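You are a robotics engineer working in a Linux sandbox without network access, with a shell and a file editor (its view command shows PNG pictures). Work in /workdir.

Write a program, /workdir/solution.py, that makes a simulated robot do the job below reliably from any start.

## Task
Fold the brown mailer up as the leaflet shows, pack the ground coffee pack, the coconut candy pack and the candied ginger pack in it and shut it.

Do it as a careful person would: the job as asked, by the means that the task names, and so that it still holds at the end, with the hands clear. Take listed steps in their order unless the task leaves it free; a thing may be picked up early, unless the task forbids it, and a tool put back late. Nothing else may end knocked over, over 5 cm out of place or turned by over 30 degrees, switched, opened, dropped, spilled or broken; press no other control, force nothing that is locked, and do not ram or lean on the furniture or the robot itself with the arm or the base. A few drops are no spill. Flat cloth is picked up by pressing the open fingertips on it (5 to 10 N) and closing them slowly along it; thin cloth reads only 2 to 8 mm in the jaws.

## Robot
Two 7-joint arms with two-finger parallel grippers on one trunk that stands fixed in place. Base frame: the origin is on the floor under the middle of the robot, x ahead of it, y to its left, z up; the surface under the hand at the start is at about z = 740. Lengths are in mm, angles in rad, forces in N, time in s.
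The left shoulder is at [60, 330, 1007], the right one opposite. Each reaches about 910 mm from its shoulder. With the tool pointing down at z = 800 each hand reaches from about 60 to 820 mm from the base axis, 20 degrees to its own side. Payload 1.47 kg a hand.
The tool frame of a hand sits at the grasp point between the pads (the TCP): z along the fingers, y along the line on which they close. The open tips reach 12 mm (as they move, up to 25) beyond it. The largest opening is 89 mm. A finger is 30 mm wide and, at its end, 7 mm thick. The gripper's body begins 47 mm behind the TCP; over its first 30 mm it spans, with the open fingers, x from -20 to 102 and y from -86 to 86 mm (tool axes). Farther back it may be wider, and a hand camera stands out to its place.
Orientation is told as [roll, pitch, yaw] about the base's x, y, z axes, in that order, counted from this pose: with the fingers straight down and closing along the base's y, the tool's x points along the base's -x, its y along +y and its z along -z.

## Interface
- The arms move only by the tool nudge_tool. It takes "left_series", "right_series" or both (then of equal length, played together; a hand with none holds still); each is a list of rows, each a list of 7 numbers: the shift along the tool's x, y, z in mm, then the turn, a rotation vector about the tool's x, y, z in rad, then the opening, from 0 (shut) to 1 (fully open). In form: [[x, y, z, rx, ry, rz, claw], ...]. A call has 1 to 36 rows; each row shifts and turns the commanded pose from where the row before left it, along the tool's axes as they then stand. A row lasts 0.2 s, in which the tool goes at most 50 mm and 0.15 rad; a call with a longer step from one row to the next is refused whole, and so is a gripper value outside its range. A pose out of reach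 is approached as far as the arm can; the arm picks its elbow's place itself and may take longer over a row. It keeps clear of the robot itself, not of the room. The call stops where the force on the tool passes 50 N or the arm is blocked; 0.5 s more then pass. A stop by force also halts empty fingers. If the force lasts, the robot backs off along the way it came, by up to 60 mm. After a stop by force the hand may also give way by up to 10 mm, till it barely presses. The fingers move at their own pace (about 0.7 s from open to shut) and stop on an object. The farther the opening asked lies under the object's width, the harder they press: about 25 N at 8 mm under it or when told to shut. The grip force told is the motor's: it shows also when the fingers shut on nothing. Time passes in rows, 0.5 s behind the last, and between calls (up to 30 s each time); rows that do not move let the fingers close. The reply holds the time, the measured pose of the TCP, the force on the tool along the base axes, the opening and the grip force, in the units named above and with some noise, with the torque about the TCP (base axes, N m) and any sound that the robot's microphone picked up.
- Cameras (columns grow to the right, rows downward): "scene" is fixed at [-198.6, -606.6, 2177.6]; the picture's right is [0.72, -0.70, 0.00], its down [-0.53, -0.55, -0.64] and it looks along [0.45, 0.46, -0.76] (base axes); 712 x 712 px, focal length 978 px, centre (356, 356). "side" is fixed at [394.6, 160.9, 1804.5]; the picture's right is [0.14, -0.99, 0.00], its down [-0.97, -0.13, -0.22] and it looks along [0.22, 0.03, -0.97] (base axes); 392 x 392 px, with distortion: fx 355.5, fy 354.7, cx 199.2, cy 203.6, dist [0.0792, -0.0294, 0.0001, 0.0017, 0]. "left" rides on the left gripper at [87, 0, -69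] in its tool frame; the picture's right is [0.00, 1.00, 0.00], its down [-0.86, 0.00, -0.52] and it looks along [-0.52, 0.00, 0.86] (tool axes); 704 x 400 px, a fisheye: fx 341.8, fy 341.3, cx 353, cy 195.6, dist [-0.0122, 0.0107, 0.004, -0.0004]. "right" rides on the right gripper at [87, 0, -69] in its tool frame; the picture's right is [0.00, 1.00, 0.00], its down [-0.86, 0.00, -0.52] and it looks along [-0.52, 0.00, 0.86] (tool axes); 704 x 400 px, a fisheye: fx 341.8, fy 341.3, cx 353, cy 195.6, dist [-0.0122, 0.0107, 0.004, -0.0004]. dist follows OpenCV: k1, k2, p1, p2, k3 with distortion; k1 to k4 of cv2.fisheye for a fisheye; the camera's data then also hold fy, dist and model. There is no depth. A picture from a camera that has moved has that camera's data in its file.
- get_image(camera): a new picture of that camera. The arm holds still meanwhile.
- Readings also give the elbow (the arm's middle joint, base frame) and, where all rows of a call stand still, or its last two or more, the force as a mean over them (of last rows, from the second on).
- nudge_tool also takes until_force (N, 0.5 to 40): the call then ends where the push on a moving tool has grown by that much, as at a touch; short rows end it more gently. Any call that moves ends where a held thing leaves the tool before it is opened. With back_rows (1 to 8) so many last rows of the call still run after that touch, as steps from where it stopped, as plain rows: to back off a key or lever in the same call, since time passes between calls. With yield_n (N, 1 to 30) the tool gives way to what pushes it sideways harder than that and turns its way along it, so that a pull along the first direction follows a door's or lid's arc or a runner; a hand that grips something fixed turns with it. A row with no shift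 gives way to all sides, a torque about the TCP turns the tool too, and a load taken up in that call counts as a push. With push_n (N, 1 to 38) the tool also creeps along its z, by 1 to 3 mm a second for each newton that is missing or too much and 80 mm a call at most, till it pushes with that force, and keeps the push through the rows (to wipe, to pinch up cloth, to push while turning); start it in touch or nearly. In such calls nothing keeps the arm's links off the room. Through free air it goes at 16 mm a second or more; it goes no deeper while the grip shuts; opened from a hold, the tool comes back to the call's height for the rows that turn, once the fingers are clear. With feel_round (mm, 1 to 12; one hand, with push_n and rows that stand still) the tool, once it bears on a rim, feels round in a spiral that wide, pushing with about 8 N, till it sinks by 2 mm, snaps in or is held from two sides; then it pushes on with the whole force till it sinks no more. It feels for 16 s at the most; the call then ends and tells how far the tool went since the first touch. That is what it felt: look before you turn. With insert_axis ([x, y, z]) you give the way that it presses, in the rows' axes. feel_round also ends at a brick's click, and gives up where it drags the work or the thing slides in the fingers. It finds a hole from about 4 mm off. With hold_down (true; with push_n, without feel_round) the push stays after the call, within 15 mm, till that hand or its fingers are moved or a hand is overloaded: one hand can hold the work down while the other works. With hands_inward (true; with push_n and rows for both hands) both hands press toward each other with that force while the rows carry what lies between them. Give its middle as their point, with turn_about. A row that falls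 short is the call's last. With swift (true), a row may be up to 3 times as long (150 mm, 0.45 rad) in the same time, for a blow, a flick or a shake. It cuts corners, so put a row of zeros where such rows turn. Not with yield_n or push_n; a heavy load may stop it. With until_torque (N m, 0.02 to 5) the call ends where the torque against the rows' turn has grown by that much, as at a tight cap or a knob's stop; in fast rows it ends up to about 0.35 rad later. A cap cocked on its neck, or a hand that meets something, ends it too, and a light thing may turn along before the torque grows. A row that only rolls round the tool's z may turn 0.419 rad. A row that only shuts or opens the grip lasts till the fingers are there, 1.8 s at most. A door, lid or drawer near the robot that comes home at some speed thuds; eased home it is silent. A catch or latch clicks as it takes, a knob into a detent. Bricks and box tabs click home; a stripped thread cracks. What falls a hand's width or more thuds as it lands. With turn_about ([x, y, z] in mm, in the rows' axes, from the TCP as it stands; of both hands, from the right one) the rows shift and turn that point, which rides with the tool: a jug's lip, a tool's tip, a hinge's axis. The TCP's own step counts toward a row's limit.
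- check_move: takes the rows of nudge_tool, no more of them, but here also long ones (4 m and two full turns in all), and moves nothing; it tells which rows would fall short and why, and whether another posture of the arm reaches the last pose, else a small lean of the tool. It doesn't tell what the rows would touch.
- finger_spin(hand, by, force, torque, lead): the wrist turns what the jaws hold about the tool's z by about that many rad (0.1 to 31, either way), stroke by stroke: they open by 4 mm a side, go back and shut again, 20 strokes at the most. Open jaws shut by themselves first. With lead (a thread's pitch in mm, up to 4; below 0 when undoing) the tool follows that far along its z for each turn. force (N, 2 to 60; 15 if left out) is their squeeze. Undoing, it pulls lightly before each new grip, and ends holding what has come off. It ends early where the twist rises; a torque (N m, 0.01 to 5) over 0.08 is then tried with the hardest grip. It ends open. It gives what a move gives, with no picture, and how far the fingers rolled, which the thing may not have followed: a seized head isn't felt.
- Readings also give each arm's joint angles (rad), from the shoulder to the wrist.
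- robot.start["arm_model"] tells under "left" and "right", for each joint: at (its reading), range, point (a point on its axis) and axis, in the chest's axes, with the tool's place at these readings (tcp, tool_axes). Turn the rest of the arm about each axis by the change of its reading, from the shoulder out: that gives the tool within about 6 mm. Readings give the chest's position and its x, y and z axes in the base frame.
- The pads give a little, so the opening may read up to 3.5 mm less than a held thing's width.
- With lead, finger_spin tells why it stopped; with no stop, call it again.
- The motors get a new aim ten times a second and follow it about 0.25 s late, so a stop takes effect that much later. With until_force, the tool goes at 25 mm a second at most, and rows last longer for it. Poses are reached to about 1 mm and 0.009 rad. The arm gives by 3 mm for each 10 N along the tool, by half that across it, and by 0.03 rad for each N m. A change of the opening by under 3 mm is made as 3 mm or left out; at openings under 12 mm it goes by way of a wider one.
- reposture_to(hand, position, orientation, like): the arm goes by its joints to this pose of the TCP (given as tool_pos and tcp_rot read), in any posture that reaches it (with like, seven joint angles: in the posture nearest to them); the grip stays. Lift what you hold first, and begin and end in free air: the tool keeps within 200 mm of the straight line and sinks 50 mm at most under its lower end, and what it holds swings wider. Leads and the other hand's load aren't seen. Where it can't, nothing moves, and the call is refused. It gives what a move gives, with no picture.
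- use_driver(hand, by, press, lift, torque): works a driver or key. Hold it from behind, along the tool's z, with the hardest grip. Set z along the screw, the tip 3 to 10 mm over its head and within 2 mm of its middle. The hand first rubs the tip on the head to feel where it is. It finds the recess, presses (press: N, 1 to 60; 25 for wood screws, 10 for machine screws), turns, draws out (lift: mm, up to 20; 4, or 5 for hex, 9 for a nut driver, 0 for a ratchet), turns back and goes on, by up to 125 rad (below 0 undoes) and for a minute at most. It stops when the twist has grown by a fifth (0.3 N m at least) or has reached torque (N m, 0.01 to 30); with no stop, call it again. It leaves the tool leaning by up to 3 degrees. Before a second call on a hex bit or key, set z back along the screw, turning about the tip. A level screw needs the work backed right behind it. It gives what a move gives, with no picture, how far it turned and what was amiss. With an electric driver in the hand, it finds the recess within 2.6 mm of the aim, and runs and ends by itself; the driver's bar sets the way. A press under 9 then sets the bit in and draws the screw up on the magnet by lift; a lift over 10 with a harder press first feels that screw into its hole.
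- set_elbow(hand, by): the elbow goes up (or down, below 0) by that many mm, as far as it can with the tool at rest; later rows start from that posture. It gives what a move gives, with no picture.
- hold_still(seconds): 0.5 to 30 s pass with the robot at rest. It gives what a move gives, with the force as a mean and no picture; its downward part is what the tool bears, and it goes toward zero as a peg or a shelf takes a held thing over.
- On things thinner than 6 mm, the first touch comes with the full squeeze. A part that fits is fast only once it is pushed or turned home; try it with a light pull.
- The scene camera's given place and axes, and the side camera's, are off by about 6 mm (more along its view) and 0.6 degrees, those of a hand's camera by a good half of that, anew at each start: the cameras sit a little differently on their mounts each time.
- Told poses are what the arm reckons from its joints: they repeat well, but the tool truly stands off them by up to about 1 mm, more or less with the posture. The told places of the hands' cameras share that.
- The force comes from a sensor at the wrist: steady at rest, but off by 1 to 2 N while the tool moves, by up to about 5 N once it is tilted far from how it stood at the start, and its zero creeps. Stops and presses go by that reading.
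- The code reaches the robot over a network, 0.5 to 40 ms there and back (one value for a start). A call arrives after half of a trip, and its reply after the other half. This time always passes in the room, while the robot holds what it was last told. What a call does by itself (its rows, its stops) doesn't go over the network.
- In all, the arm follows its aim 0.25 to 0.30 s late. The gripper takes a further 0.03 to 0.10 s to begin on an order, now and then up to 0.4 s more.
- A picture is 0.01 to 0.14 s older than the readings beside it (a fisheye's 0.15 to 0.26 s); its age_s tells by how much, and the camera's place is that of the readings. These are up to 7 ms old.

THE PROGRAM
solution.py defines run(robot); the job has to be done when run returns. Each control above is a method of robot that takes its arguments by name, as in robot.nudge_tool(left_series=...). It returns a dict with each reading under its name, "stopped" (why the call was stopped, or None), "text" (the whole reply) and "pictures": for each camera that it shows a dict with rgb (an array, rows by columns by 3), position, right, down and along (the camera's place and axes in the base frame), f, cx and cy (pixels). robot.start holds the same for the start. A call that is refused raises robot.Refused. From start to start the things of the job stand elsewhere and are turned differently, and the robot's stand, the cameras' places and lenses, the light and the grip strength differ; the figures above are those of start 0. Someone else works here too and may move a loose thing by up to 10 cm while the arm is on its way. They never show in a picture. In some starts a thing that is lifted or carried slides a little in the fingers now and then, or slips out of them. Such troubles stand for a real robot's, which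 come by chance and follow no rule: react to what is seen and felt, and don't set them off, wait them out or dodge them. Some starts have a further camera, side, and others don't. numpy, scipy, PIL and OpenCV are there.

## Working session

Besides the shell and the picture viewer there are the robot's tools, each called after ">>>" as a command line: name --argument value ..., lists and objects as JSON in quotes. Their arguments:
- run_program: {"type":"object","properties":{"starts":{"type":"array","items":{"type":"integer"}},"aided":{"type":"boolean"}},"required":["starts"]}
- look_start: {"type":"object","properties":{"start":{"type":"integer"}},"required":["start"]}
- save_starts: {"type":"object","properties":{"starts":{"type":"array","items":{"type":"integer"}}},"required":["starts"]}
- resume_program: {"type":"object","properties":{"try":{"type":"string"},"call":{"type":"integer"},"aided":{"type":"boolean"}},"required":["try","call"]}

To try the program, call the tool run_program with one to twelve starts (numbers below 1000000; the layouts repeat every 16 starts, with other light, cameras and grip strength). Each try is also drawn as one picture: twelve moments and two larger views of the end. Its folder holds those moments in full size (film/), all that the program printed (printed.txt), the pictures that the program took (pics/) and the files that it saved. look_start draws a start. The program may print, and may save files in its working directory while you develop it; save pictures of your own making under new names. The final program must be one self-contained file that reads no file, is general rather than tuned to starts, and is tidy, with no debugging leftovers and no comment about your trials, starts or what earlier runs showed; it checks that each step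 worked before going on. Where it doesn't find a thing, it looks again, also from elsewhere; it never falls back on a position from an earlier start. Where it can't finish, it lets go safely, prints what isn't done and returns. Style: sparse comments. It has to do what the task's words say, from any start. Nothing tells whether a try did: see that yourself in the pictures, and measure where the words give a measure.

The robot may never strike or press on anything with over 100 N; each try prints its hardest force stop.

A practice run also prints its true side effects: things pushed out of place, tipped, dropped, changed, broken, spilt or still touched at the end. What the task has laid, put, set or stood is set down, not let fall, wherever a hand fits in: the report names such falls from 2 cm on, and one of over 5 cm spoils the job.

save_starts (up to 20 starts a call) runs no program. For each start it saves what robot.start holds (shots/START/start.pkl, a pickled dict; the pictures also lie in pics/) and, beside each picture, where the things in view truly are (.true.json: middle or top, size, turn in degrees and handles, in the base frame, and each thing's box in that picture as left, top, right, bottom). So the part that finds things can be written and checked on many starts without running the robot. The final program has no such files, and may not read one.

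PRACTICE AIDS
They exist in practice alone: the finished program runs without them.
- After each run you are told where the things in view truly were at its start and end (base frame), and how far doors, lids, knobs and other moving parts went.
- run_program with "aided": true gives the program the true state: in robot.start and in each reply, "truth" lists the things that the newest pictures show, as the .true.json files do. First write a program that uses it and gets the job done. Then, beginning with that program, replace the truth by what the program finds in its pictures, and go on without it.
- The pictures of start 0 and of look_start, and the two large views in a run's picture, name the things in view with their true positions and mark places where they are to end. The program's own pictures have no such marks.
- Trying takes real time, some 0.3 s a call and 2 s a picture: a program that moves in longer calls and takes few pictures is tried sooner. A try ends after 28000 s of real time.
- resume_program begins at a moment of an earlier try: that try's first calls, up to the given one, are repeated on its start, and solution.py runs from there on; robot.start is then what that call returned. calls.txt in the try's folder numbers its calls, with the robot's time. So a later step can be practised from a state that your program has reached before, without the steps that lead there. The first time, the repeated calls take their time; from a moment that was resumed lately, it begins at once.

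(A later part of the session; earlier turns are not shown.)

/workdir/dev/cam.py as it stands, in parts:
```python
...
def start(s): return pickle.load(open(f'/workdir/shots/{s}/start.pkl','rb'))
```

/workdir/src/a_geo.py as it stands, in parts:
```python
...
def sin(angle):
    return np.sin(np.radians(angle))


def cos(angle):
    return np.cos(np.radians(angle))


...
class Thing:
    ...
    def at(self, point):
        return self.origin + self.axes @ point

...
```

```bash
cd /workdir; cat src/e_job.py
```

```text
# ---------------------------------------------------------------- the job

def sweep(first, last, step):
    return np.linspace(first, last, 1 + int(np.ceil(abs(last - first) / step)))


class Job:
    def __init__(self, robot):
        self.arms = Arms(robot)
        self.tones = {hand: table_tone(self.arms.picture(hand)['rgb']) for hand in SIDE}
        self.mounts = {hand: np.zeros(6) for hand in SIDE}
        self.box, self.edge, self.packs, self.packed = Thing('mailer', 560, 0, 0), None, {}, []

    def views(self, poses):
        """Pictures from these poses, or from as near as the hands come."""
        a, ways = self.arms, {hand: [pose] for hand, pose in poses.items()}
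        with suppress(Trouble):
            a.move(ways)
        for hand in poses:
            a.untwist(hand)
        with suppress(Trouble):
            a.move(ways)
        return [View(hand, a.picture(hand), self.tones[hand], self.mounts[hand]) for hand in poses]

    def overview(self, x):
        """Pictures of the whole table, first looking ahead and then to the sides."""
        return [view for place, yaw in (((max(x - 150, 300), 200, 1080), 0), ((x, 230, 1050), 90))
                for view in self.views({hand: (vec(1, -s, 1) * place, yawed(hand, yaw), 0) for hand, s in SIDE.items()})]

    def survey(self):
        box = locate(self.box, self.views(dict.fromkeys(SIDE, STAY)), (), 300, 300, 180) or self.box
        views = self.overview(np.clip(box.origin[0] - 30, 330, 620))
        box = locate(box, views, (), 300, 300, 180)
        if not box:
            raise Trouble('the blank is not to be seen')
        self.box = fit(box, views, (), self.mounts)[0]
        self.edge = table_edge(views[2:])
        for name in PACKS:
            self.find(name, views)

    def find(self, name, views=None):
        views = views or self.overview(self.edge + 130)
        self.packs[name] = locate(Thing(name, self.edge + 220, 0, 0), views, (), 200, 560, 90)
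        if not self.packs[name]:
            raise Trouble(f'the {name} is not to be seen')

    def calibrate(self):
        """Finds how the cameras sit, from the flat blank seen with each hand turned three ways."""
        box = self.look()
        views = []
        for point, lean, camera in ((vec(150, -60, 230), 0, -Y), (vec(150, 130, 210), 25, Y), (vec(130, 40, 220), 0, X)):
            views += self.views({hand: box.tips(point * vec(s, 1, 1), leaning(0, lean, camera * vec(s, 1, 1)))
                                 for hand, s in SIDE.items()})
        self.box = fit(box, views, (), self.mounts)[0]

    def look(self, hands=SIDE):
        """Finds the mailer again with the hands that are free."""
        loose = {name: 3 if angle == 90 else 8 if angle else 2 for name, angle in self.box.angles.items() if name != 'base'}
        x, y = self.box.faces().mean(0)[:2]
        for back, apart, z in ((110, 170, 980), (150, 240, 1080)):
            self.seen = self.views({hand: (vec(max(x - back, 240), np.clip(y - SIDE[hand] * apart, -270, 270), z), DOWN, 0)
                                    for hand in hands if hand not in self.arms.holding})
            box = locate(self.box, self.seen, loose)
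            if box:
                self.box = box.folded(self.box.angles)
                return self.box
        raise Trouble('the mailer is not to be seen')

    def confirm(self, slack=7):
        """Looks whether the mailer is where it was taken hold of."""
        before = self.box
        if self.look().off(before) > slack:
            raise Trouble('the mailer has shifted')
        return self.box

    def expect(self, angles, slack):
        """Looks whether these folds have taken."""
        self.box = self.box.folded(angles)
        self.look()
        for name, angle in angles.items():
            seen = bend(self.box, name, self.seen)
            if seen < angle - slack:
                self.box = self.box.folded({name: seen})
                raise Trouble(f'the {name} stands at {seen:.0f} degrees only')

    # Packs

    def take(self, name, **choice):
        """Grips a pack, looking again on the way. Returns the hand and the pack as it lay."""
        a = self.arms
        for _ in range(6):
            grips = list(pack_grips(self.packs[name], **choice))
            if not grips:
                raise Trouble(f'the {name} lies out of reach')
            hand, pose, width, _ = min(grips, key=lambda grip: grip[3])
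            guess = self.packs[name]
            a.move({hand: [(None, None, pose[2])], OTHER[hand]: [home(OTHER[hand])]})
            pack = locate(guess, self.views({hand: backed(pose, 110)}), turn=90)
            if not pack:
                self.find(name)
                continue
            pack = self.packs[name] = pack.moved(0, 0, 180 * (abs(wrap(pack.yaw - guess.yaw)) > 90))
            if pack.off(guess) > 25:
                continue
            pose = along_with(pose, guess, pack)
            a.go(hand, backed(pose, 35))
            if not a.go(hand, pose, step=10, until_force=6):
                a.jaws(hand, width - 3)
                if a.grips(hand) and a.gap(hand) < width + 2:
                    return hand, pack
            a.jaws(hand, pose[2])
            a.go(hand, backed(pose, 110))
        raise Trouble(f'the {name} could not be gripped')

    def set_down(self, hand, pose):
        """Sets a pack on the table and leaves it. Returns whether it was still in the jaws."""
        a = self.arms
        a.go(hand, raised(pose, 27), raised(pose, 12), step=25)
        a.go(hand, raised(pose, -2), step=2, until_force=3)
        held = a.grips(hand)
        a.release(hand, min(a.gap(hand) + 20, JAWS), 110)
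        return held

    def park(self, name):
        """Sets a pack aside if it lies in the way or is hard to reach."""
        a, pack = self.arms, self.packs[name]
        middle = self.box.at(55 * Y)[1]
        if min(abs(pack.origin[1] - middle), abs(pack.origin[1])) > 300 and any(pack_grips(pack)):
            return
        hand, pack = self.take(name, leans=(12, 25, 35, -25, -35, -50), widths=(44, 70))
        y = np.clip(310 - SIDE[hand] * middle, 420, 460)
        spots = [vec(self.edge + x, -SIDE[hand] * (y + out), TABLE) for out, x in itertools.product((0, 100), (70, 170))]
        others = [self.packs[other].origin for other in PACKS if other != name]
        spot = max(spots, key=lambda spot: min(99, *(np.linalg.norm(spot - other) for other in others)))
        grip = a.aim[hand]
        a.go(hand, raised(grip, 27), step=25)
        held = self.set_down(hand, shifted(grip, spot - pack.origin))
        self.packs[name] = pack.moved(*(spot - pack.origin)[:2], 0)
        if not held:
            self.find(name)
            raise Trouble(f'the {name} slipped')

    def pack(self, name, u):
        a = self.arms
        hand, pack = self.take(name)
        grip = a.aim[hand]

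        def holding(*point):
            return *self.box.tips(vec(*point), leaning(0, 12), 44)[:2], None

        beside = holding(SIDE[hand] * 240, -10, 40)
        a.go(hand, raised(grip, 27), beside, step=30)
        self.look([OTHER[hand]])
        if not a.grips(hand):
            a.go(hand, raised(beside, 150))
            self.find(name)
            raise Trouble(f'the {name} slipped')
        end, over = holding(u, 3, 13), holding(0.85 * u, 3, 13)
        a.go(hand, raised(beside, 45), backed(over, 72), backed(over, 62), step=25)
        if not a.go(hand, backed(over, 12), raised(end, 10), step=10, until_force=6):
            a.go(hand, raised(end, -3), step=2, until_force=3)
        if a.pose(hand)[0][2] > end[0][2] + 12:
            a.go(hand, backed(over, 72), raised(beside, 45), step=25)
            self.set_down(hand, grip)
            raise Trouble(f'the {name} did not go in')
        held = a.grips(hand)
        a.jaws(hand, 48)
        a.go(hand, raised(end, 18), backed(over, 40), backed(over, 110), step=20)
        self.look()
        self.packs[name] = Thing(name, *self.box.at(vec(u, 3, 0))[:2], self.box.yaw)
        if not held and coloured(self.packs[name], self.seen) < 0.6:
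            self.find(name)
            raise Trouble(f'the {name} slipped')

    # Holding and moving the mailer

    def slide_to_edge(self):
        """Drags the blank till its front wall overhangs the table's edge, as far as the robot's stand leaves room."""
        a, front = self.arms, max(self.edge - 45, 209)
        for _ in range(12):
            box = self.look()
            turn, shift = wrap(-90 - box.yaw), vec(front + 160, 0, TABLE) - box.at(55 * Y)
            if abs(turn) < 4 and abs(box.at(vec(35, -105, 0))[0] - front) < 6 and abs(shift[1]) < 45:
                return
            shift[1] -= np.clip(shift[1], -25, 25)
            ways, goal = stroke(box, shift, turn, self.edge)
            a.move({hand: [raised(way[0], 140), raised(way[0], 30)] for hand, way in ways.items()})
            for hand, way in ways.items():
                a.press(hand, way[0], 10)
            a.move({hand: [shifted(pose, a.aim[hand][0] - way[0][0]) for pose in way[1:]] for hand, way in ways.items()}, step=12)
            self.box = goal.folded(self.box.angles)
            for hand in SIDE:
                a.lift(hand, 140)
        raise Trouble('the blank could not be brought to the edge')

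    def hold_down(self, u, v, R=leaning(-20, 0, -X), gap=0, push=25):
        """The left hand presses a flat panel on the table."""
        pose = self.box.tips(vec(u, v, 3 + 15 * abs(R[2, 0]) + (gap / 2 + 6) * abs(R[2, 1])), R, gap)
        self.arms.go('left', raised(pose, 110), raised(pose, 30))
        self.arms.press('left', pose, push)
        return self.confirm()

    def pinch(self, hand, point, R, gap, push, most):
        """Grips a wall from above and holds the mailer down by it."""
        a, pose = self.arms, (*self.box.tips(point, R, 6)[:2], gap)
        a.go(hand, backed(pose, 110), backed(pose, 42))
        a.feel(hand, pose)
        a.jaws(hand, 0)
        if a.gap(hand) < 1.5:
            raise Trouble('the jaws missed the wall')
        a.bear(hand, push, most)

    def hold_side(self, hand):
        self.pinch(hand, vec(SIDE[hand] * 99.5, -15, 34), leaning(0, 20), 28, 5, 4)
        return self.confirm()

    def carry(self, hand, x, y, yaw):
        goal = Thing('mailer', x, y, yaw, self.box.angles)
        self.arms.go(hand, along_with(self.arms.aim[hand], self.box, goal), step=10, turn=0.05)
        self.box = goal
        return self.confirm(12)

    # Folding. The card springs back, so each crease is bent well past its angle and held there a while.

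    def reach_under_front(self):
        """Lowers the right hand's fingers past the front wall's edge, and returns that pose."""
        room = np.clip(self.box.at(vec(35, -105, 0))[0] - 199, 4, 20)
        pose = flank(self.box, vec(35, -105 - room, 0))
        self.arms.go('right', raised(backed(pose, 40), 90), backed(pose, 40))
        self.arms.feel('right', pose)
        return pose

    def bend_back(self, first, most, seconds):
        a, box = self.arms, self.box
        aside, clear = 55 * box.axes[:, 0], box.tips(vec(240, 20, 140), leaning(35, 0, Y))
        a.go('right', clear, shifted(round_back(box, first), aside + 60 * Z), shifted(round_back(box, first), aside))
        a.go('right', *(round_back(box, t) for t in sweep(first, most, 4.5)), step=12, wait=seconds)
        a.go('right', *(round_back(box, t) for t in sweep(most, 0.45 * most, 4.5)),
             shifted(round_back(box, 0.45 * most), aside), step=14)
        a.go('right', clear)

    def start_back(self):
        """Lifts the base about the back crease, so that the back wall will stand off the table, and bends that on."""
        a = self.arms
        self.slide_to_edge()
        if self.box.angles['back'] < 20:
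            box = self.hold_down(-15, 78)
            way_in = self.reach_under_front()
            a.go('right', *(under_front(box, t) for t in sweep(0, 65, 5)), step=10, wait=2)
            a.go('right', *(under_front(box, t) for t in sweep(60, 0, 5)), way_in, backed(way_in, 40), step=15)
            a.go('right', raised(backed(way_in, 40), 110), home('right'))
            a.lift('left', 70)
            self.box = box.folded({'back': 30})
        self.hold_down(-15, -25, leaning(-10, 25, -X))
        self.bend_back(15, 110, 2)
        a.lift('left', 70)
        self.expect({'back': 55}, 15)

    def fold_front(self):
        a = self.arms
        self.slide_to_edge()
        box = self.hold_down(-15, 10)
        self.reach_under_front()
        a.go('right', *(round_front(box, t) for t in sweep(0, 146, 10)), step=6, wait=7)
        a.go('right', *(round_front(box, t) for t in sweep(130, 60, 10)), step=8)
        a.go('right', raised(a.aim['right'], 80), home('right'))
        a.lift('left', 90)
        self.expect({'front': 82}, 15)

    def fold_back(self):
        self.hold_down(-185, 0, gap=76, push=30)
        self.bend_back(45, 146, 7)
        self.arms.lift('left', 120)
        self.expect({'back': 80}, 12)

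    def fold_ears(self, hand):
        a, s, holder = self.arms, SIDE[hand], OTHER[hand]
        a.go(holder, self.box.tips(vec(-s * 140, -55, 150), leaning(camera=-s * X), 34))
        self.pinch(holder, vec(-s * 65, -53, 20), leaning(camera=-s * X), 34, 4, 2)
        box = self.confirm()
        aside = shifted(round_back_ear(box, s, -18), 50 * s * box.axes[:, 0])
        a.go(hand, raised(aside, 100), aside)
        a.go(hand, *(round_back_ear(box, s, t) for t in sweep(-15, 160, 10)), step=8, wait=2)
        a.go(hand, *(round_back_ear(box, s, t) for t in sweep(160, 60, 10)), box.tips(vec(s * 150, 0, 80), leaning(s * 20)), step=12)
        a.go(hand, raised(round_front_ear(box, s, -25), 66), round_front_ear(box, s, -25))
        a.go(hand, *(round_front_ear(box, s, t) for t in sweep(-25, 160, 10)), step=8, wait=2)
        a.go(hand, *(round_front_ear(box, s, t) for t in sweep(160, 60, 10)), box.tips(vec(s * 160, -30, 90), leaning()), step=12)
        a.release(holder, by=130)
        self.expect({hand + ' front ear': 88, hand + ' back ear': 86, 'back': 74}, 20)

    def roll_side(self, hand):
        """Raises the outer wall over the ears, rolls the inner one down behind them and presses its tab home."""
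        a, s, holder = self.arms, SIDE[hand], OTHER[hand]
        if self.box.angles[holder + ' outer']:
            self.hold_side(holder)
        else:
            # Pushing the other ears' tips down stands both long walls upright.
            self.pinch(holder, vec(-s * 100, 3.5, 24), leaning(0, 10), 40, 27, 25)
            a.bear(holder, 10)
            self.box = self.box.folded({name: 90 for name in MAILER if 'front' in name or 'back' in name})
            self.confirm()
        box = self.carry(holder, self.edge + 47, -10 * s + 10, -90 - 12 * s)
        if box.angles[hand + ' outer']:
            around = pinching_side(box, s, 64, 42, 142)
            a.go(hand, raised(around, 110), raised(around, 40))
            a.feel(hand, around)
            a.go(hand, pinching_side(box, s, 64, 47), pinching_side(box, s, 40, 47), step=4, wait=0.4)
        else:
            self.curl_side(hand)
        clicks = a.clicks
        a.go(hand, pinching_side(box, s, 36, 26), pinching_side(box, s, 33, 17), step=3, wait=0.4)
        a.go(hand, *(pinching_side(box, s, gap, 18) for gap in (28, 22, 18)), step=8, wait=0.4)
        a.go(hand, wringing_side(box, s, 5, 22), step=3, wait=0.8)
        a.go(hand, wringing_side(box, s, 14, 16), step=2, turn=0.03)
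        a.bear(hand, 28, 12)
        a.release(hand, 34)
        top = box.tips(vec(s * 98.5, 0, 60), leaning(0, 12))
        a.go(hand, raised(top, 15), wait=0.4)
        a.press(hand, top, 22)
        for push in (30, 38):
            if a.clicks == clicks:
                a.bear(hand, push, 8)
        a.lift(hand, 30)
        if a.clicks == clicks:
            raise Trouble('the tab did not click')
        self.box = box.folded({hand + ' outer': 90, hand + ' top': 90, hand + ' inner': 90})
        a.release(holder)
        self.expect({hand + ' outer': 90}, 15)

    def curl_side(self, hand):
        """Raises the outer wall from below and tips the inner one over it, ending with the jaws astride both."""
        a, s, box = self.arms, SIDE[hand], self.box
        below, aside = (shifted(raising_side(box, s, 0), box.axes @ vec(s * out, 0, -5)) for out in (3, 25))
        a.go(hand, raised(aside, 100), raised(aside, 35))
        a.feel(hand, aside)
        a.go(hand, below, *(raising_side(box, s, t) for t in sweep(0, 90, 6)), step=10)
        a.go(hand, *(tipping_side(box, s, t, 18) for t in sweep(0, 105, 5)), step=8, wait=3)
        a.go(hand, tipping_side(box, s, 90, 18), tipping_side(box, s, 88, 36),
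             *(rolling_side(box, s, 90, gap) for gap in sweep(0, 60, 10)), step=4)
        a.go(hand, *(rolling_side(box, s, t, np.interp(t, (115, 130, 140), (60, 46, 38))) for t in sweep(95, 140, 5)), step=8)
        self.box = box.folded({hand + ' outer': 52, hand + ' top': 53, hand + ' inner': 62})

    def straighten(self):
        self.hold_side('left')
        self.carry('left', max(self.edge + 75, 470), 0, -90)
        self.arms.release('left')

    def fold_wing(self, hand):
        a, s = self.arms, SIDE[hand]
        box = self.hold_side(OTHER[hand])
        aside = shifted(round_wing(box, s, -20), 40 * s * box.axes[:, 0])
        a.go(hand, raised(aside, 40), aside)
        a.go(hand, *(round_wing(box, s, t) for t in sweep(-20, 185, 10)), step=8, wait=2)
        a.go(hand, *(round_wing(box, s, t) for t in sweep(185, 75, 10)), box.tips(vec(s * 160, -20, 150), leaning(s * 20, 10)), step=12)
        a.release(OTHER[hand], 28)
        self.expect({hand + ' wing': 96}, 15)

    def crease_tuck(self):
        a = self.arms
        box = self.hold_side('left')
        a.go('right', box.tips(vec(200, 0, 240), leaning(camera=X), 40), on_tuck(box, 0, 0, 40, 75))
        a.feel('right', on_tuck(box, 0, 0, 40))
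        a.jaws('right', 0)
        a.go('right', *(on_tuck(box, -t / 7.5, t, 0) for t in sweep(0, 112, 7)), step=10, wait=7)
        a.go('right', *(on_tuck(box, t / 3 - 15, 112 - t, 0) for t in sweep(0, 45, 5)), step=10)
        a.jaws('right', 30)
        a.go('right', on_tuck(box, 0, 67, 30, 70), step=15)
        a.go('right', box.tips(vec(140, -50, 230), leaning(camera=X)))
        a.release('left', 28)
        self.expect({'tuck': 64}, 20)

    def tuck_in(self):
        """Tips the lid and squeezes the tuck flap under it, till it hangs behind the front wall."""
        a = self.arms
        top = self.box.tips(vec(-97, -10, 61), leaning(-65))
        a.go('left', raised(backed(top, 80), 60), raised(backed(top, 20), 15))
        a.press('left', top, 20)
        box = self.confirm()
        first = box.angles['lid'] - 8
        a.go('right', box.tips(vec(170, -40, 240), leaning(camera=X), 75), raised(behind_lid(box, first), 70))
        a.go('right', behind_lid(box, first), step=20)
        a.go('right', *(behind_lid(box, t) for t in sweep(first, 52, 5)), step=8)
        a.go('right', astride(box, 52, 60, 82), step=4, wait=0.6)
        for state in ((52, 80, 74), (52, 95, 66), (52, 105, 60), (53, 114, 56), (61, 114, 54), (68, 110, 53)):
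            a.go('right', astride(box, *state), step=3, turn=0.04, wait=0.2)
        a.go('right', pushing_lid(box, 71, 12), step=3, turn=0.04)
        a.lift('left', 15)
        a.go('left', backed(a.aim['left'], 60))

    def shut(self):
        a = self.arms
        if self.box.angles['lid'] < 65:
            self.tuck_in()
        else:
            a.go('right', raised(pushing_lid(self.box, 71, 12), 110), raised(pushing_lid(self.box, 71, 12), 25))
        way = [pushing_lid(self.box, z, lean) for z, lean in ((62, 7), (55, 0), (51, 0))]
        a.go('right', *way, step=3, turn=0.04, wait=1)
        short = a.pose('right')[0][2] - way[-1][0][2]
        a.go('right', raised(a.aim['right'], 15), step=3)
        a.go('right', self.box.tips(vec(60, -20, 150), leaning(camera=X), 49))
        self.expect({'lid': 90, 'tuck': 90, 'left wing': 96, 'right wing': 96}, 10)
        if short > 6:
            raise Trouble('the lid does not go home')

    def steps(self):
        return [
            ('find the things', self.survey),
            *((f'set the {name} aside', self.park, name) for name in PACKS),
            ('bring the blank to the edge', self.slide_to_edge),
            ('set up the cameras', self.calibrate),
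            ('crease the back wall', self.start_back),
            ('fold the front wall', self.fold_front),
            ('fold the back wall', self.fold_back),
            *((f'fold the {hand} ears', self.fold_ears, hand) for hand in SIDE),
            *((f'fold the {hand} side', self.roll_side, hand) for hand in SIDE),
            ('set the mailer straight', self.straighten),
            *((f'put the {name} in', self.pack, name, u) for name, u in zip(PACKS, (-57, 57, 0))),
            *((f'fold the {hand} wing', self.fold_wing, hand) for hand in SIDE),
            ('crease the tuck flap', self.crease_tuck),
            ('shut the lid', self.shut),
        ]

    def manage(self, name, step, *details):
        for attempt in range(3):
            try:
                if attempt and self.edge:
                    self.look()
                step(*details)
                return True
            except Trouble as trouble:
                print(f'Trying to {name}: {trouble}')
                self.arms.back_off()
        return False


def run(robot):
    job = Job(robot)
    left = job.steps()
    while left and job.manage(*left[0]):
        left.pop(0)
    print('Not done: ' + ', '.join(step[0] for step in left) if left else 'The mailer is packed and shut.')
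```

```bash
cd /workdir; cat src/b_see.py; ls runs | tail -20; cat dev/sh.py
```

```text
# ---------------------------------------------------------------- seeing

def ramp(values, low, high):
    return np.clip((values - low) / (high - low), 0, 1)


def tones(rgb):
    """Log of red over green, of blue over green, and of green."""
    r, g, b = np.log(cv2.GaussianBlur(rgb.astype(np.float32), (0, 0), 0.7) + 4).transpose(2, 0, 1)
    return np.dstack([r - g, b - g, g])


def table_tone(rgb):
    """The middling tone among the bright greenish pixels."""
    found = tones(rgb).reshape(-1, 3)
    return np.median(found[(found[:, 0] < 0.03) & (found[:, 2] > np.percentile(found[:, 2], 60))], 0)


def hulls(mask):
    """The mask with its patches made convex, which takes in a pale label."""
    out = np.zeros(mask.shape, np.float32)
    for patch in cv2.findContours(mask.astype(np.uint8), cv2.RETR_EXTERNAL, cv2.CHAIN_APPROX_SIMPLE)[0]:
        if cv2.contourArea(patch) > 20:
            cv2.fillConvexPoly(out, cv2.convexHull(patch), 1)
    return cv2.GaussianBlur(out, (0, 0), 0.7)


class View:
    """A hand camera's picture, sorted by its colours as they differ from the table's."""

    def __init__(self, hand, picture, table, mount):
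        self.hand, self.picture = hand, picture
        self.seat(mount)
        red, blue, light = (tones(picture['rgb']) - table).transpose(2, 0, 1)
        brown, pink = (0.79 * red - 0.61 * blue) / 0.356, (0.61 * red + 0.79 * blue) / 0.2
        card = ramp(brown, 0, 1) * ramp(pink, 1, 0) * (light > -1.7)
        vivid = (pink < -0.9) & (blue < -0.12) & (light > -1.7)
        printed = hulls(vivid)
        self.table = ramp(np.hypot(brown, 1.2 * pink), 1, 0) * (light > -1.1) * (1 - printed)
        self.ground = self.table + ramp(pink, 0, 1) * (brown > 0.8) * (light > -0.8)
        self.solid = np.maximum(card, printed)
        self.colour = {
            'mailer': card,
            'coffee pack': hulls((card > 0.5) & (brown > 1.25) & (brown < 2.25) & (light < -0.55)),
            'coconut pack': hulls(vivid & (brown < 1.2)),
            'ginger pack': hulls((brown > 2) & (light > -0.75)),
        }

    def seat(self, mount):
        """Corrects the camera's told place by a shift and a turn in its own axes."""
        told = np.column_stack([self.picture[k] for k in ('right', 'down', 'along')])
        self.eye = self.picture['position'] + told @ mount[:3]
        self.axes = told @ Rotation.from_rotvec(np.radians(mount[3:])).as_matrix()

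    def pixels(self, points):
        c = self.picture
        x, y, z = np.moveaxis((points - self.eye) @ self.axes, -1, 0)
        r = np.hypot(x, y) + 1e-9
        angle = np.minimum(np.arctan2(r, z), 1.5)
        scale = angle * (1 + sum(k * angle ** (2 * i + 2) for i, k in enumerate(c['dist']))) / r
        return c['cy'] + c['fy'] * y * scale, c['cx'] + c['f'] * x * scale

    def read(self, layer, points):
        return ndimage.map_coordinates(layer, self.pixels(points), order=1)

    def border(self, points, out, span):
        """At what multiple of `out` from each point a thing gives way to the ground; nan where none does."""
        steps = np.linspace(-span, span, 21)
        band = max(2, span / 6) * vec(0.5, 1, 1.5)
        at = points[:, None, None] + out[:, None, None] * (steps[:, None] + np.r_[-band, band])[..., None]
        score = self.read(self.solid, at[:, :, :3]).mean(2) * self.read(self.ground, at[:, :, 3:]).mean(2)
        best = (score - 0.15 * abs(steps) / span).argmax(1)
        peak = score[np.arange(len(best)), best]
        weight = np.maximum(score - 0.6 * peak[:, None], 0) * (abs(steps - steps[best, None]) < 2 * band[1]) + 1e-9
        return np.where((peak > 0.4) & (best % 20 > 0), weight @ steps / weight.sum(1), np.nan)

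    def outline(self, thing, span):
        """The rim points found on a thing's outline, the planes through the eye in which they were seen, and how
        many ought to have been found."""
        points, runs = thing.rims()
        out = np.cross(points - self.eye, runs)
        out /= np.linalg.norm(out, axis=1)[:, None]
        side = thing.covers(self.eye, points - 0.5 * out) * 1 - thing.covers(self.eye, points + 0.5 * out)
        out *= side[:, None] * np.linalg.norm(points - self.eye, axis=1)[:, None] / self.picture['f']
        index = np.flatnonzero(~thing.covers(self.eye, points + 5 * out) & (side != 0))
        points, runs, out, side = points[index], runs[index], out[index], side[index, None]
        found = self.border(points, out, span)
        seen = np.isfinite(found)
        shown = np.minimum(*(self.read(self.solid + self.ground, points + by * out) for by in (-3, 3))) > 0.6
        planes = (np.cross(points + found[:, None] * out - self.eye, runs) * side)[seen]
        return index[seen], planes / np.linalg.norm(planes, axis=1)[:, None] @ self.axes, np.sum(shown | seen)


def fit(thing, views, loose=(), mounts=()):
    """Moves a thing, bends its loose panels (name: how far it may be off) and reseats the cameras whose mounts are
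    given, till its outline lies on that in the pictures. Also returns the share of the outline that agrees."""
    loose = dict(loose)
    doubt = vec(40, 40, 20, *loose.values(), *[3, 3, 3, 0.4, 0.4, 0.4] * len(mounts))

    def state(x):
        for hand, mount in zip(mounts, x[3 + len(loose):].reshape(-1, 6)):
            mounts[hand] = mount
        for view in views if mounts else ():
            view.seat(mounts[view.hand])
        return thing.moved(*x[:3]).folded({name: thing.angles[name] + by for name, by in zip(loose, x[3:])})

    def misses(x):
        points = state(x).rims()[0]
        rays = [(points[index] - view.eye) @ view.axes for view, (index, _, _) in zip(views, seen)]
        return np.concatenate([view.picture['f'] * np.sum(ray * planes, 1) / np.linalg.norm(ray, axis=1)
                               for view, ray, (_, planes, _) in zip(views, rays, seen)])

    x = np.zeros(len(doubt))
    for span in (16, 10, 6, 4, 4):
        seen = [view.outline(state(x), span) for view in views]
        miss = misses(x)
        slope = np.column_stack([(misses(x + 0.05 * d) - miss) / 0.05 for d in np.eye(len(x))])
        step = np.zeros(len(x))
        for scale in span * vec(0.6, 0.4, 0.3, 0.3, 0.3):
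            weighted = slope.T * 0.5 / (1 + ((miss + slope @ step) / scale) ** 2) ** 2
            step = np.linalg.solve(weighted @ slope + np.diag(doubt ** -2), -weighted @ miss - x / doubt ** 2)
        x += step
    least = 16 if thing.shape is PACK else 50
    return state(x), np.sum(abs(misses(x)) < 2) / max(sum(s[2] for s in seen), least)


def search(thing, views, x, y, turn):
    """The place, within these spans, where a thing lies best on its colour in the pictures."""
    step = 10 if thing.shape is PACK else 16
    points = thing.faces() - thing.origin
    shifts = np.mgrid[-x:x + 1:step, -y:y + 1:step, :1].reshape(3, -1).T
    layers = [view.colour[thing.name] - 0.7 * view.ground for view in views]
    best = []
    for yaw in np.arange(-turn, turn + 1, 160 / step):
        at = thing.origin + shifts[:, None] + points @ rot(Z, yaw).T
        score = sum(view.read(layer, at).sum(1) for view, layer in zip(views, layers))
        best.append((score.max(), *shifts[score.argmax(), :2], yaw))
    return thing.moved(*max(best)[1:])


def coloured(thing, views):
    """The share of a thing's face that shows its colour, in the picture that shows most."""
    return max(view.read(view.colour[thing.name], thing.faces()).mean() for view in views)


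def locate(thing, views, loose=(), x=120, y=120, turn=40):
    """A thing where it was expected or, failing that, within these spans; None if it isn't seen."""
    fits = [fit(thing, views, loose)]
    locate.share = fits[0][1]
    if fits[0][1] > (0.45 if thing.shape is PACK else 0.7) and fits[0][0].off(thing) < 20:
        return fits[0][0]
    near = search(thing, views, x, y, turn)
    fits += [fit(near.moved(0, 0, by), views, loose) for by in range(0, 180, 30 if thing.shape is PACK else 180)]
    found, share = max(fits, key=lambda f: f[1] * (coloured(f[0], views) > 0.5))
    locate.share = share
    return found if share > 0.25 and coloured(found, views) > 0.5 else None


def bend(thing, name, views):
    """The angle, from a panel's own down to flat, at which the mailer covers most card and least ground."""
    angles = np.linspace(thing.angles[name], 0, 16)
    rays = thing.at(55 * Y) + np.mgrid[-300:301:5, -350:351:5, :1].reshape(3, -1).T
    scores = 0.7 * angles
    for view in views:
        shown = view.read(view.colour['mailer'] - view.ground, rays)
        scores += [shown @ thing.folded({name: angle}).covers(view.eye, rays) for angle in angles]
    return angles[scores.argmax()]


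def table_edge(views):
    """The x at which the table begins, from cameras that are over it."""
    grid = np.moveaxis(np.mgrid[150:750:2, -500:501:20, TABLE:TABLE + 1], 0, -1)
    votes = sum(view.read(2 * view.table + view.solid - 1, grid).sum((1, 2)) for view in views)
    return 151 + 2 * np.argmin(np.cumsum(votes))
048_start8
048_start9
049_start1
049_start3
050_start1
050_start10
050_start11
050_start14
050_start15
050_start2
050_start3
050_start5
050_start6
050_start8
051_start1
051_start11
051_start13
051_start4
051_start6
051_start8
import sys,re
f,a,b=sys.argv[1:4]; on=False
for l in open(f'/workdir/runs/{f}/log.txt'):
    if '=====' in l and on and re.search(b,l): break
    if '=====' in l and re.search(a,l): on=True
    if not on or 'hardest press' in l and 'click' not in l: continue
    if len(sys.argv)>4 and not re.search(sys.argv[4],l): continue
    l=re.sub(r' (l|r)(f|b)e=(8[89]|9[01])\b','',l.rstrip()); l=re.sub(r'share (\S+) \[.*?\] \S+',r's\1',l)
    l=re.sub(r'(-?\d+)\.\d*',lambda m:str(round(float(m.group(0)))) if not l[m.start()-1]=='s' else m.group(0),l); l=re.sub(r'\s+',' ',l).replace('[ ','[').replace(' ]',']').replace('-0 ','0 ')
    print(l[:210])
```

```bash
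cd /workdir; cat > dev/mv.py <<'E'
import pickle,sys,numpy as np
np.set_printoptions(precision=1, suppress=True, linewidth=220)
def load(run):
    out=[]
    with open(f'/workdir/runs/{run}/moves.pkl','rb') as f:
        while True:
            try: out.append(pickle.load(f))
            except EOFError: break
    return out
if __name__=='__main__':
    run,hand,a,b=sys.argv[1],sys.argv[2],int(sys.argv[3]),int(sys.argv[4])
    for call,name,k,r,who,step in load(run):
        if a<=call<=b and (hand+'_series' in k or k.get('hand')==hand):
            print(call,name[:3],who[-1],len(k.get(hand+'_series',[])),np.array(r[hand+'_tool_pos']).round().astype(int),np.degrees(r[hand+'_tcp_rot']).round().astype(int),'J',np.degrees(r[hand+'_joint angles']).round().astype(int),'E',np.int32(r[hand+'_elbow']),(r['stopped'] or '')[:30], 'OUT' if 'out of reach' in r['text'] else '')
E
grep -n "=====\|TROUBLE" runs/051_start11/log.txt | cut -c1-200; python3 -c "
import pickle
s=pickle.load(open('/workdir/shots/0/start.pkl','rb'))
import pprint; pprint.pprint(s['arm_model'],width=200,compact=True)"
```

```text
1:[2] ===== find the things t=0 edge None clicks 0
7:[20] ===== set the coffee pack aside t=26 edge 381 clicks 0
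12:[33] ===== set the coconut pack aside t=50 edge 381 clicks 0
17:[46] ===== set the ginger pack aside t=72 edge 381 clicks 0
22:[71] TROUBLE the ginger pack slipped ['park:866']
25:[88] ===== bring the blank to the edge t=116 edge 381 clicks 0
31:[121] ===== set up the cameras t=151 edge 381 clicks 0
34:[145] ===== crease the back wall t=172 edge 381 clicks 0
47:[196] ===== fold the front wall t=276 edge 381 clicks 0
60:[249] ===== fold the back wall t=358 edge 381 clicks 0
68:[277] ===== fold the left ears t=423 edge 381 clicks 0
74:[301] TROUBLE left hand out of reach, approached as far as the arm can: row 2 (row 2: joint 1, 5 at its end (1 is at the shoulder); short by 20.0 mm and 0.087 rad) ['fold_ears:1010', 'go:492', 'mov
82:[334] TROUBLE left hand out of reach, approached as far as the arm can: row 2 (row 2: joint 1, 5 at its end (1 is at the shoulder); short by 20.0 mm and 0.087 rad) ['fold_ears:1010', 'go:492', 'mov
90:[373] TROUBLE left hand out of reach, approached as far as the arm can: row 2 (row 2: joint 1, 5 at its end (1 is at the shoulder); short by 20.0 mm and 0.087 rad) ['fold_ears:1010', 'go:492', 'mov
{'left': {'at': [1.18578, -0.44698, -0.83479, 2.03348, -0.33022, 1.42855, -2.69077],
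          'axis': [[0.0, 0.0, -1.0], [0.9268, 0.3756, 0.0], [0.1624, -0.4006, -0.9017], [0.3711, 0.8716, -0.3204], [-0.8906, 0.4317, 0.1428], [0.4363, 0.8998, 0.0006], [0.0007, -0.001, 1.0]],
          'point': [[60.0, 330.0, 0.0], [60.0, 330.0, 0.0], [12.4, 447.4, 264.2], [60.4, 432.5, 279.4], [385.8, 302.7, 303.1], [385.8, 302.7, 303.1], [454.2, 269.6, 206.0]],
          'range': [[-3.05433, 3.05433], [-2.02458, 2.05949], [-3.05433, 3.05433], [-0.05236, 3.15905], [-3.05433, 3.05433], [-1.65806, 3.10669], [-3.05433, 3.05433]],
          'slides': [False, False, False, False, False, False, False],
          'tcp': [454.0, 269.8, 56.2],
          'tool_axes': [[-1.0, 0.0007, 0.0007], [0.0007, 1.0, 0.001], [-0.0007, 0.001, -1.0]]},
 'right': {'at': [1.44862, -0.38293, -0.89832, 2.15845, -0.31468, 1.24425, -2.45149],
           'axis': [[0.0, 0.0, 1.0], [-0.9925, 0.1219, 0.0], [-0.0455, -0.3709, 0.9276], [-0.5298, 0.7962, 0.2923], [0.7301, 0.6035, -0.3205], [-0.6373, 0.7706, -0.0009], [0.0009, -0.0005, -1.0]],
           'point': [[60.0, -330.0, 0.0], [60.0, -330.0, 0.0], [46.7, -438.7, 271.8], [91.1, -413.6, 284.0], [374.6, -210.2, 244.1], [374.6, -210.2, 244.1], [433.3, -161.9, 147.1]],
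           'range': [[-3.05433, 3.05433], [-2.02458, 2.05949], [-3.05433, 3.05433], [-0.05236, 3.15905], [-3.05433, 3.05433], [-1.65806, 3.10669], [-3.05433, 3.05433]],
           'slides': [False, False, False, False, False, False, False],
           'tcp': [433.4, -161.9, -2.7],
           'tool_axes': [[-1.0, -0.001, -0.0009], [-0.001, 1.0, -0.0005], [0.0009, -0.0005, -1.0]]}}
```

```bash
cd /workdir; grep -n "=====\|TROUBLE" runs/051_start1/log.txt | cut -c1-220
```

```text
1:[2] ===== find the things t=0 edge None clicks 0
7:[20] ===== set the coffee pack aside t=17 edge 229 clicks 0
8:[20] ===== set the coconut pack aside t=17 edge 229 clicks 0
13:[33] ===== set the ginger pack aside t=45 edge 229 clicks 0
18:[46] ===== bring the blank to the edge t=64 edge 229 clicks 0
24:[73] ===== set up the cameras t=96 edge 229 clicks 0
27:[97] ===== crease the back wall t=119 edge 229 clicks 0
40:[146] ===== fold the front wall t=223 edge 229 clicks 0
45:[165] TROUBLE right hand out of reach, approached as far as the arm can: row 1 (row 1: the arm would meet the robot's body; short by 7.0 mm and 0.0 rad) ['fold_front:988', 'reach_under_front:955', 'feel:507', 'go:492'
52:[202] TROUBLE right hand out of reach, approached as far as the arm can: row 1 (row 1: the arm would meet the robot's body; short by 10.0 mm and 0.0 rad) ['fold_front:988', 'reach_under_front:955', 'feel:507', 'go:492
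63:[252] ===== fold the back wall t=378 edge 229 clicks 0
71:[278] ===== fold the left ears t=444 edge 229 clicks 0
82:[308] ===== fold the right ears t=510 edge 229 clicks 0
93:[337] ===== fold the left side t=576 edge 229 clicks 0
99:[361] TROUBLE left hand out of reach, approached as far as the arm can: row 4 (row 4: joint 2, 4 at its end (1 is at the shoulder); short by 24.0 mm and 0.07 rad) ['roll_side:1034', 'curl_side:1059', 'go:492', 'moved:
108:[402] TROUBLE left hand out of reach, approached as far as the arm can: row 4 (row 4: joint 2, 4 at its end (1 is at the shoulder); short by 26.0 mm and 0.087 rad) ['roll_side:1034', 'curl_side:1059', 'go:492', 'move
117:[442] TROUBLE left hand out of reach, approached as far as the arm can: row 4 (row 4: joint 2, 4 at its end (1 is at the shoulder); short by 27.0 mm and 0.087 rad) ['roll_side:1034', 'curl_side:1059', 'go:492', 'move
```

```bash
cd /workdir; python3 dev/mv.py 051_start11 left 268 302; echo; python3 dev/mv.py 051_start1 left 328 362; echo;  python3 dev/mv.py 051_start1 right 146 166
```

```text
268 nud lift:537 4 [436 212 763] [  0 -20 -87] J [  8  10   5 146  45  26  64] E [ 159  312 1286] stopped in row 4 (left hand):  
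269 nud lift:537 2 [436 212 763] [  0 -20 -87] J [  8  10   5 146  45  26  64] E [ 158  311 1286]  
270 nud lift:539 3 [435 213 883] [  0 -20 -87] J [  7 -10   2 145  29  45  81] E [  62  327 1305]  
271 nud views:743 36 [362 194 977] [0 0 7] J [  44  -29  -17  141   -9   67 -141] E [  -1  409 1287]  
272 nud views:743 1 [360 193 980] [0 0 0] J [  45  -30  -18  141  -10   68 -147] E [   0  412 1286]  
273 rep untwist:501 0 [360 193 980] [0 0 0] J [  45  -30  -18  141  -10   68 -147] E [   0  412 1286]  
275 nud views:747 1 [359 193 981] [0 0 0] J [  45  -30  -18  141  -10   68 -147] E [  -1  413 1286]  
293 nud views:743 1 [360 193 980] [0 0 0] J [  45  -30  -18  141   -9   68 -147] E [   0  413 1286]  
294 rep untwist:501 0 [360 193 979] [0 0 0] J [  45  -30  -18  141   -9   68 -147] E [   0  413 1286]  
295 nud views:747 1 [361 193 981] [0 0 0] J [  45  -29  -18  141  -10   68 -147] E [   1  412 1287]  
297 nud fold_ears:1007 10 [525 224 769] [-50   0   1] J [ 106  -70 -113  127  -25   34 -175] E [ 185  587 1087]  
298 nud fold_ears:1008 36 [469  98 785] [ -5 -18   3] J [ 168  -17 -143  139  -59   16 -100] E [ 190  325 1273]  
299 nud fold_ears:1008 5 [468  98 785] [ -5 -18   3] J [ 168  -17 -143  139  -59   16 -100] E [ 190  325 1273]  
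300 nud fold_ears:1009 18 [444 180 843] [-20   0   1] J [ 176  -23 -168  112 -158  -45   -7] E [ 224  330 1255]  
301 nud fold_ears:1010 5 [407 164 845] [-12   0   1] J [ 176  -19 -156  116 -175  -42   16] E [ 202  318 1268]  OUT

328 nud release:543 1 [259  64 784] [  0   0 -88] J [-30 -50  89 151  67  57  98] E [-110  172 1193]  
329 nud jaws:511 4 [259  64 784] [  0   0 -88] J [-30 -50  89 151  67  57  98] E [-110  172 1193]  
330 nud release:546 7 [259  63 915] [  0   0 -88] J [-19 -55  62 144  48  76 105] E [-139  212 1194]  
331 nud views:743 36 [240 168 980] [0 0 7] J [  43  -49   -1  153   -1   75 -130] E [ -75  456 1239]  
332 nud views:743 1 [240 172 982] [0 0 0] J [  45  -49   -3  154   -2   76 -136] E [ -71  464 1238]  
333 rep untwist:501 0 [240 172 982] [0 0 0] J [  45  -49   -3  153   -2   76 -136] E [ -71  464 1238]  
335 nud views:747 1 [240 172 979] [0 0 0] J [  45  -49   -3  154   -2   75 -136] E [ -72  463 1238]  
352 nud views:743 1 [240 171 979] [0 0 0] J [  45  -49   -2  154   -2   75 -136] E [ -71  462 1239]  
353 rep untwist:501 0 [240 171 979] [0 0 0] J [  46  -49   -3  154   -3   75 -136] E [ -67  466 1238]  
354 nud views:747 1 [240 171 981] [0 0 0] J [  46  -49   -3  154   -3   75 -136] E [ -67  466 1238]  
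357 nud views:743 1 [239 193 980] [0 0 0] J [  45  -53   -6  155   -5   78 -138] E [ -80  475 1225]  
358 rep untwist:501 0 [239 193 980] [0 0 0] J [  45  -53   -6  155   -5   78 -138] E [ -80  475 1225]  
359 nud views:747 1 [241 193 980] [0 0 0] J [  45  -53   -6  155   -5   78 -138] E [ -78  475 1225]  
361 nud curl_side:1059 7 [210 235 882] [-20  -1   8] J [  54 -115  -56  181  -48   96 -116] E [-68 579 908]  OUT

147 nud views:743 1 [ 240 -172  980] [0 0 0] J [  49  -49   -6  154   -5   76 -134] E [ -57 -476 1236]  
149 rep untwist:501 0 [ 240 -172  980] [0 0 0] J [  49  -49   -6  154   -5   76 -134] E [ -57 -476 1236]  
150 nud views:747 1 [ 240 -172  980] [0 0 0] J [  49  -49   -6  154   -5   76 -134] E [ -57 -476 1236]  
160 nud views:743 1 [ 240 -171  980] [0 0 0] J [  49  -49   -6  154   -5   76 -133] E [ -58 -475 1238]  
161 rep untwist:501 0 [ 240 -170  980] [0 0 0] J [  49  -49   -6  153   -5   76 -133] E [ -58 -475 1238]  
162 nud views:747 1 [ 240 -171  980] [0 0 0] J [  49  -49   -6  154   -5   76 -134] E [ -58 -475 1238]  
164 nud reach_under_front:954 8 [163 -38 773] [  0 -30   0] J [  7 -15  80 163 -42  23 -55] E [ -13 -286 1291]  
165 nud feel:507 5 [163 -39 771] [  0 -30   0] J [  6 -15  80 163 -42  23 -55] E [ -14 -286 1292]  OUT
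```

```bash
cd /workdir; cat > dev/ik.py <<'E'
import pickle,numpy as np,sys
sys.path.insert(0,'/workdir/dev')
from scipy.spatial.transform import Rotation as Ro
from mv import load
DOWN=np.diag([-1.,1,-1])
M=pickle.load(open('/workdir/shots/0/start.pkl','rb'))['arm_model']
CH=np.array([0,0,1007.1])
def rv(a,t):
    K=np.array([[0,-a[2],a[1]],[a[2],0,-a[0]],[-a[1],a[0],0]])
    return np.eye(3)+np.sin(t)*K+(1-np.cos(t))*K@K
class Arm:
    def __init__(s,hand):
        m=M[hand]; s.at=np.array(m['at']); s.ax=np.array(m['axis']); s.ax/=np.linalg.norm(s.ax,axis=1)[:,None]; s.pt=np.array(m['point'])+CH; s.lim=np.array(m['range'])
        s.p=np.array(m['tcp'])+CH; s.R=Ro.from_matrix(np.array(m['tool_axes']).T).as_matrix()
    def fk(s,q):
        R,t=np.eye(3),np.zeros(3); A=[];P=[]
        for i in range(7):
            A.append(R@s.ax[i]);P.append(R@s.pt[i]+t)
            r=rv(s.ax[i],q[i]-s.at[i]); t=t+R@(s.pt[i]-r@s.pt[i]); R=R@r
        p=R@s.p+t; A=np.array(A);P=np.array(P)
        J=np.vstack([np.cross(A,p-P).T/1000,A.T])
        return p,R@s.R,J,P
    def err(s,q,p,R):
        p0,R0,J,P=s.fk(q)
        return np.r_[(p-p0)/1000,Ro.from_matrix(R@R0.T).as_rotvec()],J
    def solve(s,q,p,R,n=30):
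        for _ in range(n):
            e,J=s.err(q,p,R)
            if np.abs(e).max()<1e-5: break
            d=J.T@np.linalg.solve(J@J.T+1e-6*np.eye(6),e); q=q+d*min(1,0.3/np.abs(d).max())
        return q
    def manifold(s,q,p,R,step=0.1,n=200):
        out=[];last=None
        for _ in range(n):
            J=s.fk(q)[2]; v=np.linalg.svd(J)[2][-1]
            if last is not None and v@last<0: v=-v
            last=v; q=s.solve(q+step*v,p,R); out.append(q)
        return np.array(out)
def pose(r,h): return np.array(r[h+'_tool_pos']),Ro.from_euler('xyz',r[h+'_tcp_rot']).as_matrix()@DOWN
E
cat > /tmp/a.py <<'E'
import sys; sys.path.insert(0,'/workdir/dev')
from ik import *
L=load('051_start11'); a=Arm('left')
for c,n,k,r,w,s in L:
    if c==273:
        print(k); print(r['text'])
        q=np.array(r['left_joint angles']); p,R,J,P=a.fk(q); print(p,r['left_tool_pos'],P[3],r['left_elbow'])
        like=np.array(k['like'])
        for qq in a.manifold(q,p,R,0.3,44): print(np.degrees(qq).round(), a.fk(qq)[3][3].round(), np.linalg.norm(qq-like).round(2))
E
python3 /tmp/a.py
```

```text
{'hand': 'left', 'position': [359.5584107823376, 193.36731019923704, 979.76], 'like': [0.42792642061825925, 0.0, 0.0, 2.007128639793479, 0.0, 1.2042771838760873, -2.713666232971534], 'orientation': [0.002, 0.0, 0.0]}
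t: 421.6
left_tool_pos: [360.1, 193.1, 979.5]
left_tcp_rot: [0.004, 0.0, 0.0]
left_wrist_force: [0.2, 0.4, 0.2]
left_torque: [-0.05, 0.04, 0.01]
left_gripper_width: 0.0
left_grip_force: 22.4
left_joint angles: [0.789, -0.515, -0.311, 2.463, -0.166, 1.182, -2.56]
left_elbow: [0.0, 412.9, 1286.9]
right_tool_pos: [359.1, -145.8, 979.6]
right_tcp_rot: [0.0, -0.002, -0.004]
right_wrist_force: [0.1, -0.4, 0.2]
right_torque: [0.05, 0.01, -0.01]
right_gripper_width: 0.0
right_grip_force: 22.5
right_joint angles: [0.775, -0.421, -0.197, 2.405, -0.087, 1.15, -2.508]
right_elbow: [15.0, -387.8, 1296.1]
chest position: [0.2, -0.0, 1007.1]
chest axes: [[1.0, 0.0, 0.0], [0.0, 1.0, 0.0], [0.0, 0.0, 1.0]]
[359.4 193.5 979. ] [360.1, 193.1, 979.5] [   0.3  412.8 1286.7] [0.0, 412.9, 1286.9]
[  57.  -32.  -27.  141.  -15.   69. -141.] [  17.  440. 1280.] 1.09
[  68.  -36.  -36.  140.  -21.   71. -136.] [  37.  468. 1270.] 1.35
[  78.  -41.  -44.  140.  -28.   74. -129.] [  63.  497. 1253.] 1.62
[  88.  -48.  -50.  139.  -35.   79. -123.] [  93.  525. 1229.] 1.89
[  97.  -56.  -53.  138.  -42.   85. -116.] [ 128.  549. 1197.] 2.16
[ 105.  -65.  -55.  137.  -48.   93. -110.] [ 165.  564. 1158.] 2.42
[ 112.  -75.  -55.  136.  -54.  102. -104.] [ 203.  568. 1113.] 2.67
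[119. -84. -53. 134. -59. 111. -98.] [ 239.  560. 1067.] 2.91
[127. -94. -50. 133. -63. 121. -93.] [ 270.  541. 1022.] 3.15
[ 135. -102.  -46.  132.  -66.  131.  -89.] [295. 511. 981.] 3.39
[ 144. -110.  -40.  131.  -69.  140.  -84.] [314. 473. 946.] 3.63
[ 154. -116.  -32.  130.  -72.  150.  -80.] [326. 431. 919.] 3.85
[ 164. -120.  -24.  129.  -73.  159.  -76.] [332. 387. 900.] 4.07
[ 174. -123.  -15.  128.  -74.  167.  -71.] [332. 344. 888.] 4.28
[ 184. -125.   -7.  126.  -73.  174.  -65.] [329. 303. 883.] 4.48
[ 193. -125.    0.  124.  -68.  181.  -56.] [324. 271. 884.] 4.65
[ 198. -124.    4.  122.  -60.  184.  -45.] [321. 250. 887.] 4.77
[ 201. -123.    6.  119.  -50.  186.  -32.] [318. 238. 891.] 4.87
[ 202. -122.    5.  117.  -39.  187.  -19.] [317. 231. 894.] 4.96
[ 203. -122.    4.  115.  -28.  188.   -6.] [316. 225. 897.] 5.06
[ 204. -122.    3.  113.  -16.  188.    6.] [314. 221. 898.] 5.17
[ 204. -121.    1.  113.   -5.  189.   19.] [313. 217. 899.] 5.29
[ 205. -122.   -1.  113.    6.  189.   32.] [311. 213. 899.] 5.42
[ 205. -122.   -3.  113.   18.  188.   44.] [309. 210. 898.] 5.57
[ 206. -122.   -5.  115.   29.  188.   57.] [307. 206. 896.] 5.74
[ 207. -122.   -6.  117.   40.  187.   70.] [303. 201. 894.] 5.91
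[ 208. -123.   -6.  119.   51.  186.   83.] [298. 195. 891.] 6.1
[ 211. -124.   -4.  122.   61.  184.   95.] [290. 185. 887.] 6.3
[ 217. -125.    0.  125.   69.  180.  106.] [276. 167. 883.] 6.49
[ 226. -125.    7.  127.   73.  174.  115.] [253. 141. 883.] 6.66
[ 236. -123.   16.  128.   74.  166.  121.] [224. 112. 888.] 6.79
[ 247. -120.   25.  129.   73.  158.  125.] [191.  85. 901.] 6.91
[ 257. -115.   33.  130.   72.  149.  130.] [154.  61. 921.] 7.01
[ 266. -109.   40.  131.   69.  139.  134.] [114.  43. 948.] 7.1
[ 275. -102.   46.  132.   66.  130.  138.] [ 73.  34. 984.] 7.19
[283. -93.  51. 133.  62. 120. 143.] [  34.   34. 1025.] 7.28
[290. -84.  54. 135.  58. 110. 148.] [  -1.   46. 1070.] 7.37
[298. -74.  55. 136.  53. 101. 154.] [ -29.   68. 1117.] 7.47
[305. -64.  55. 137.  47.  92. 160.] [ -50.  100. 1161.] 7.58
[313. -55.  53. 138.  41.  85. 166.] [ -62.  139. 1200.] 7.71
[322. -47.  49. 139.  34.  79. 173.] [ -66.  181. 1232.] 7.86
[332. -40.  43. 140.  27.  74. 179.] [ -65.  222. 1255.] 8.02
[342. -35.  36. 140.  21.  71. 186.] [ -59.  260. 1271.] 8.2
[353. -32.  27. 141.  14.  69. 191.] [ -50.  294. 1281.] 8.39
```

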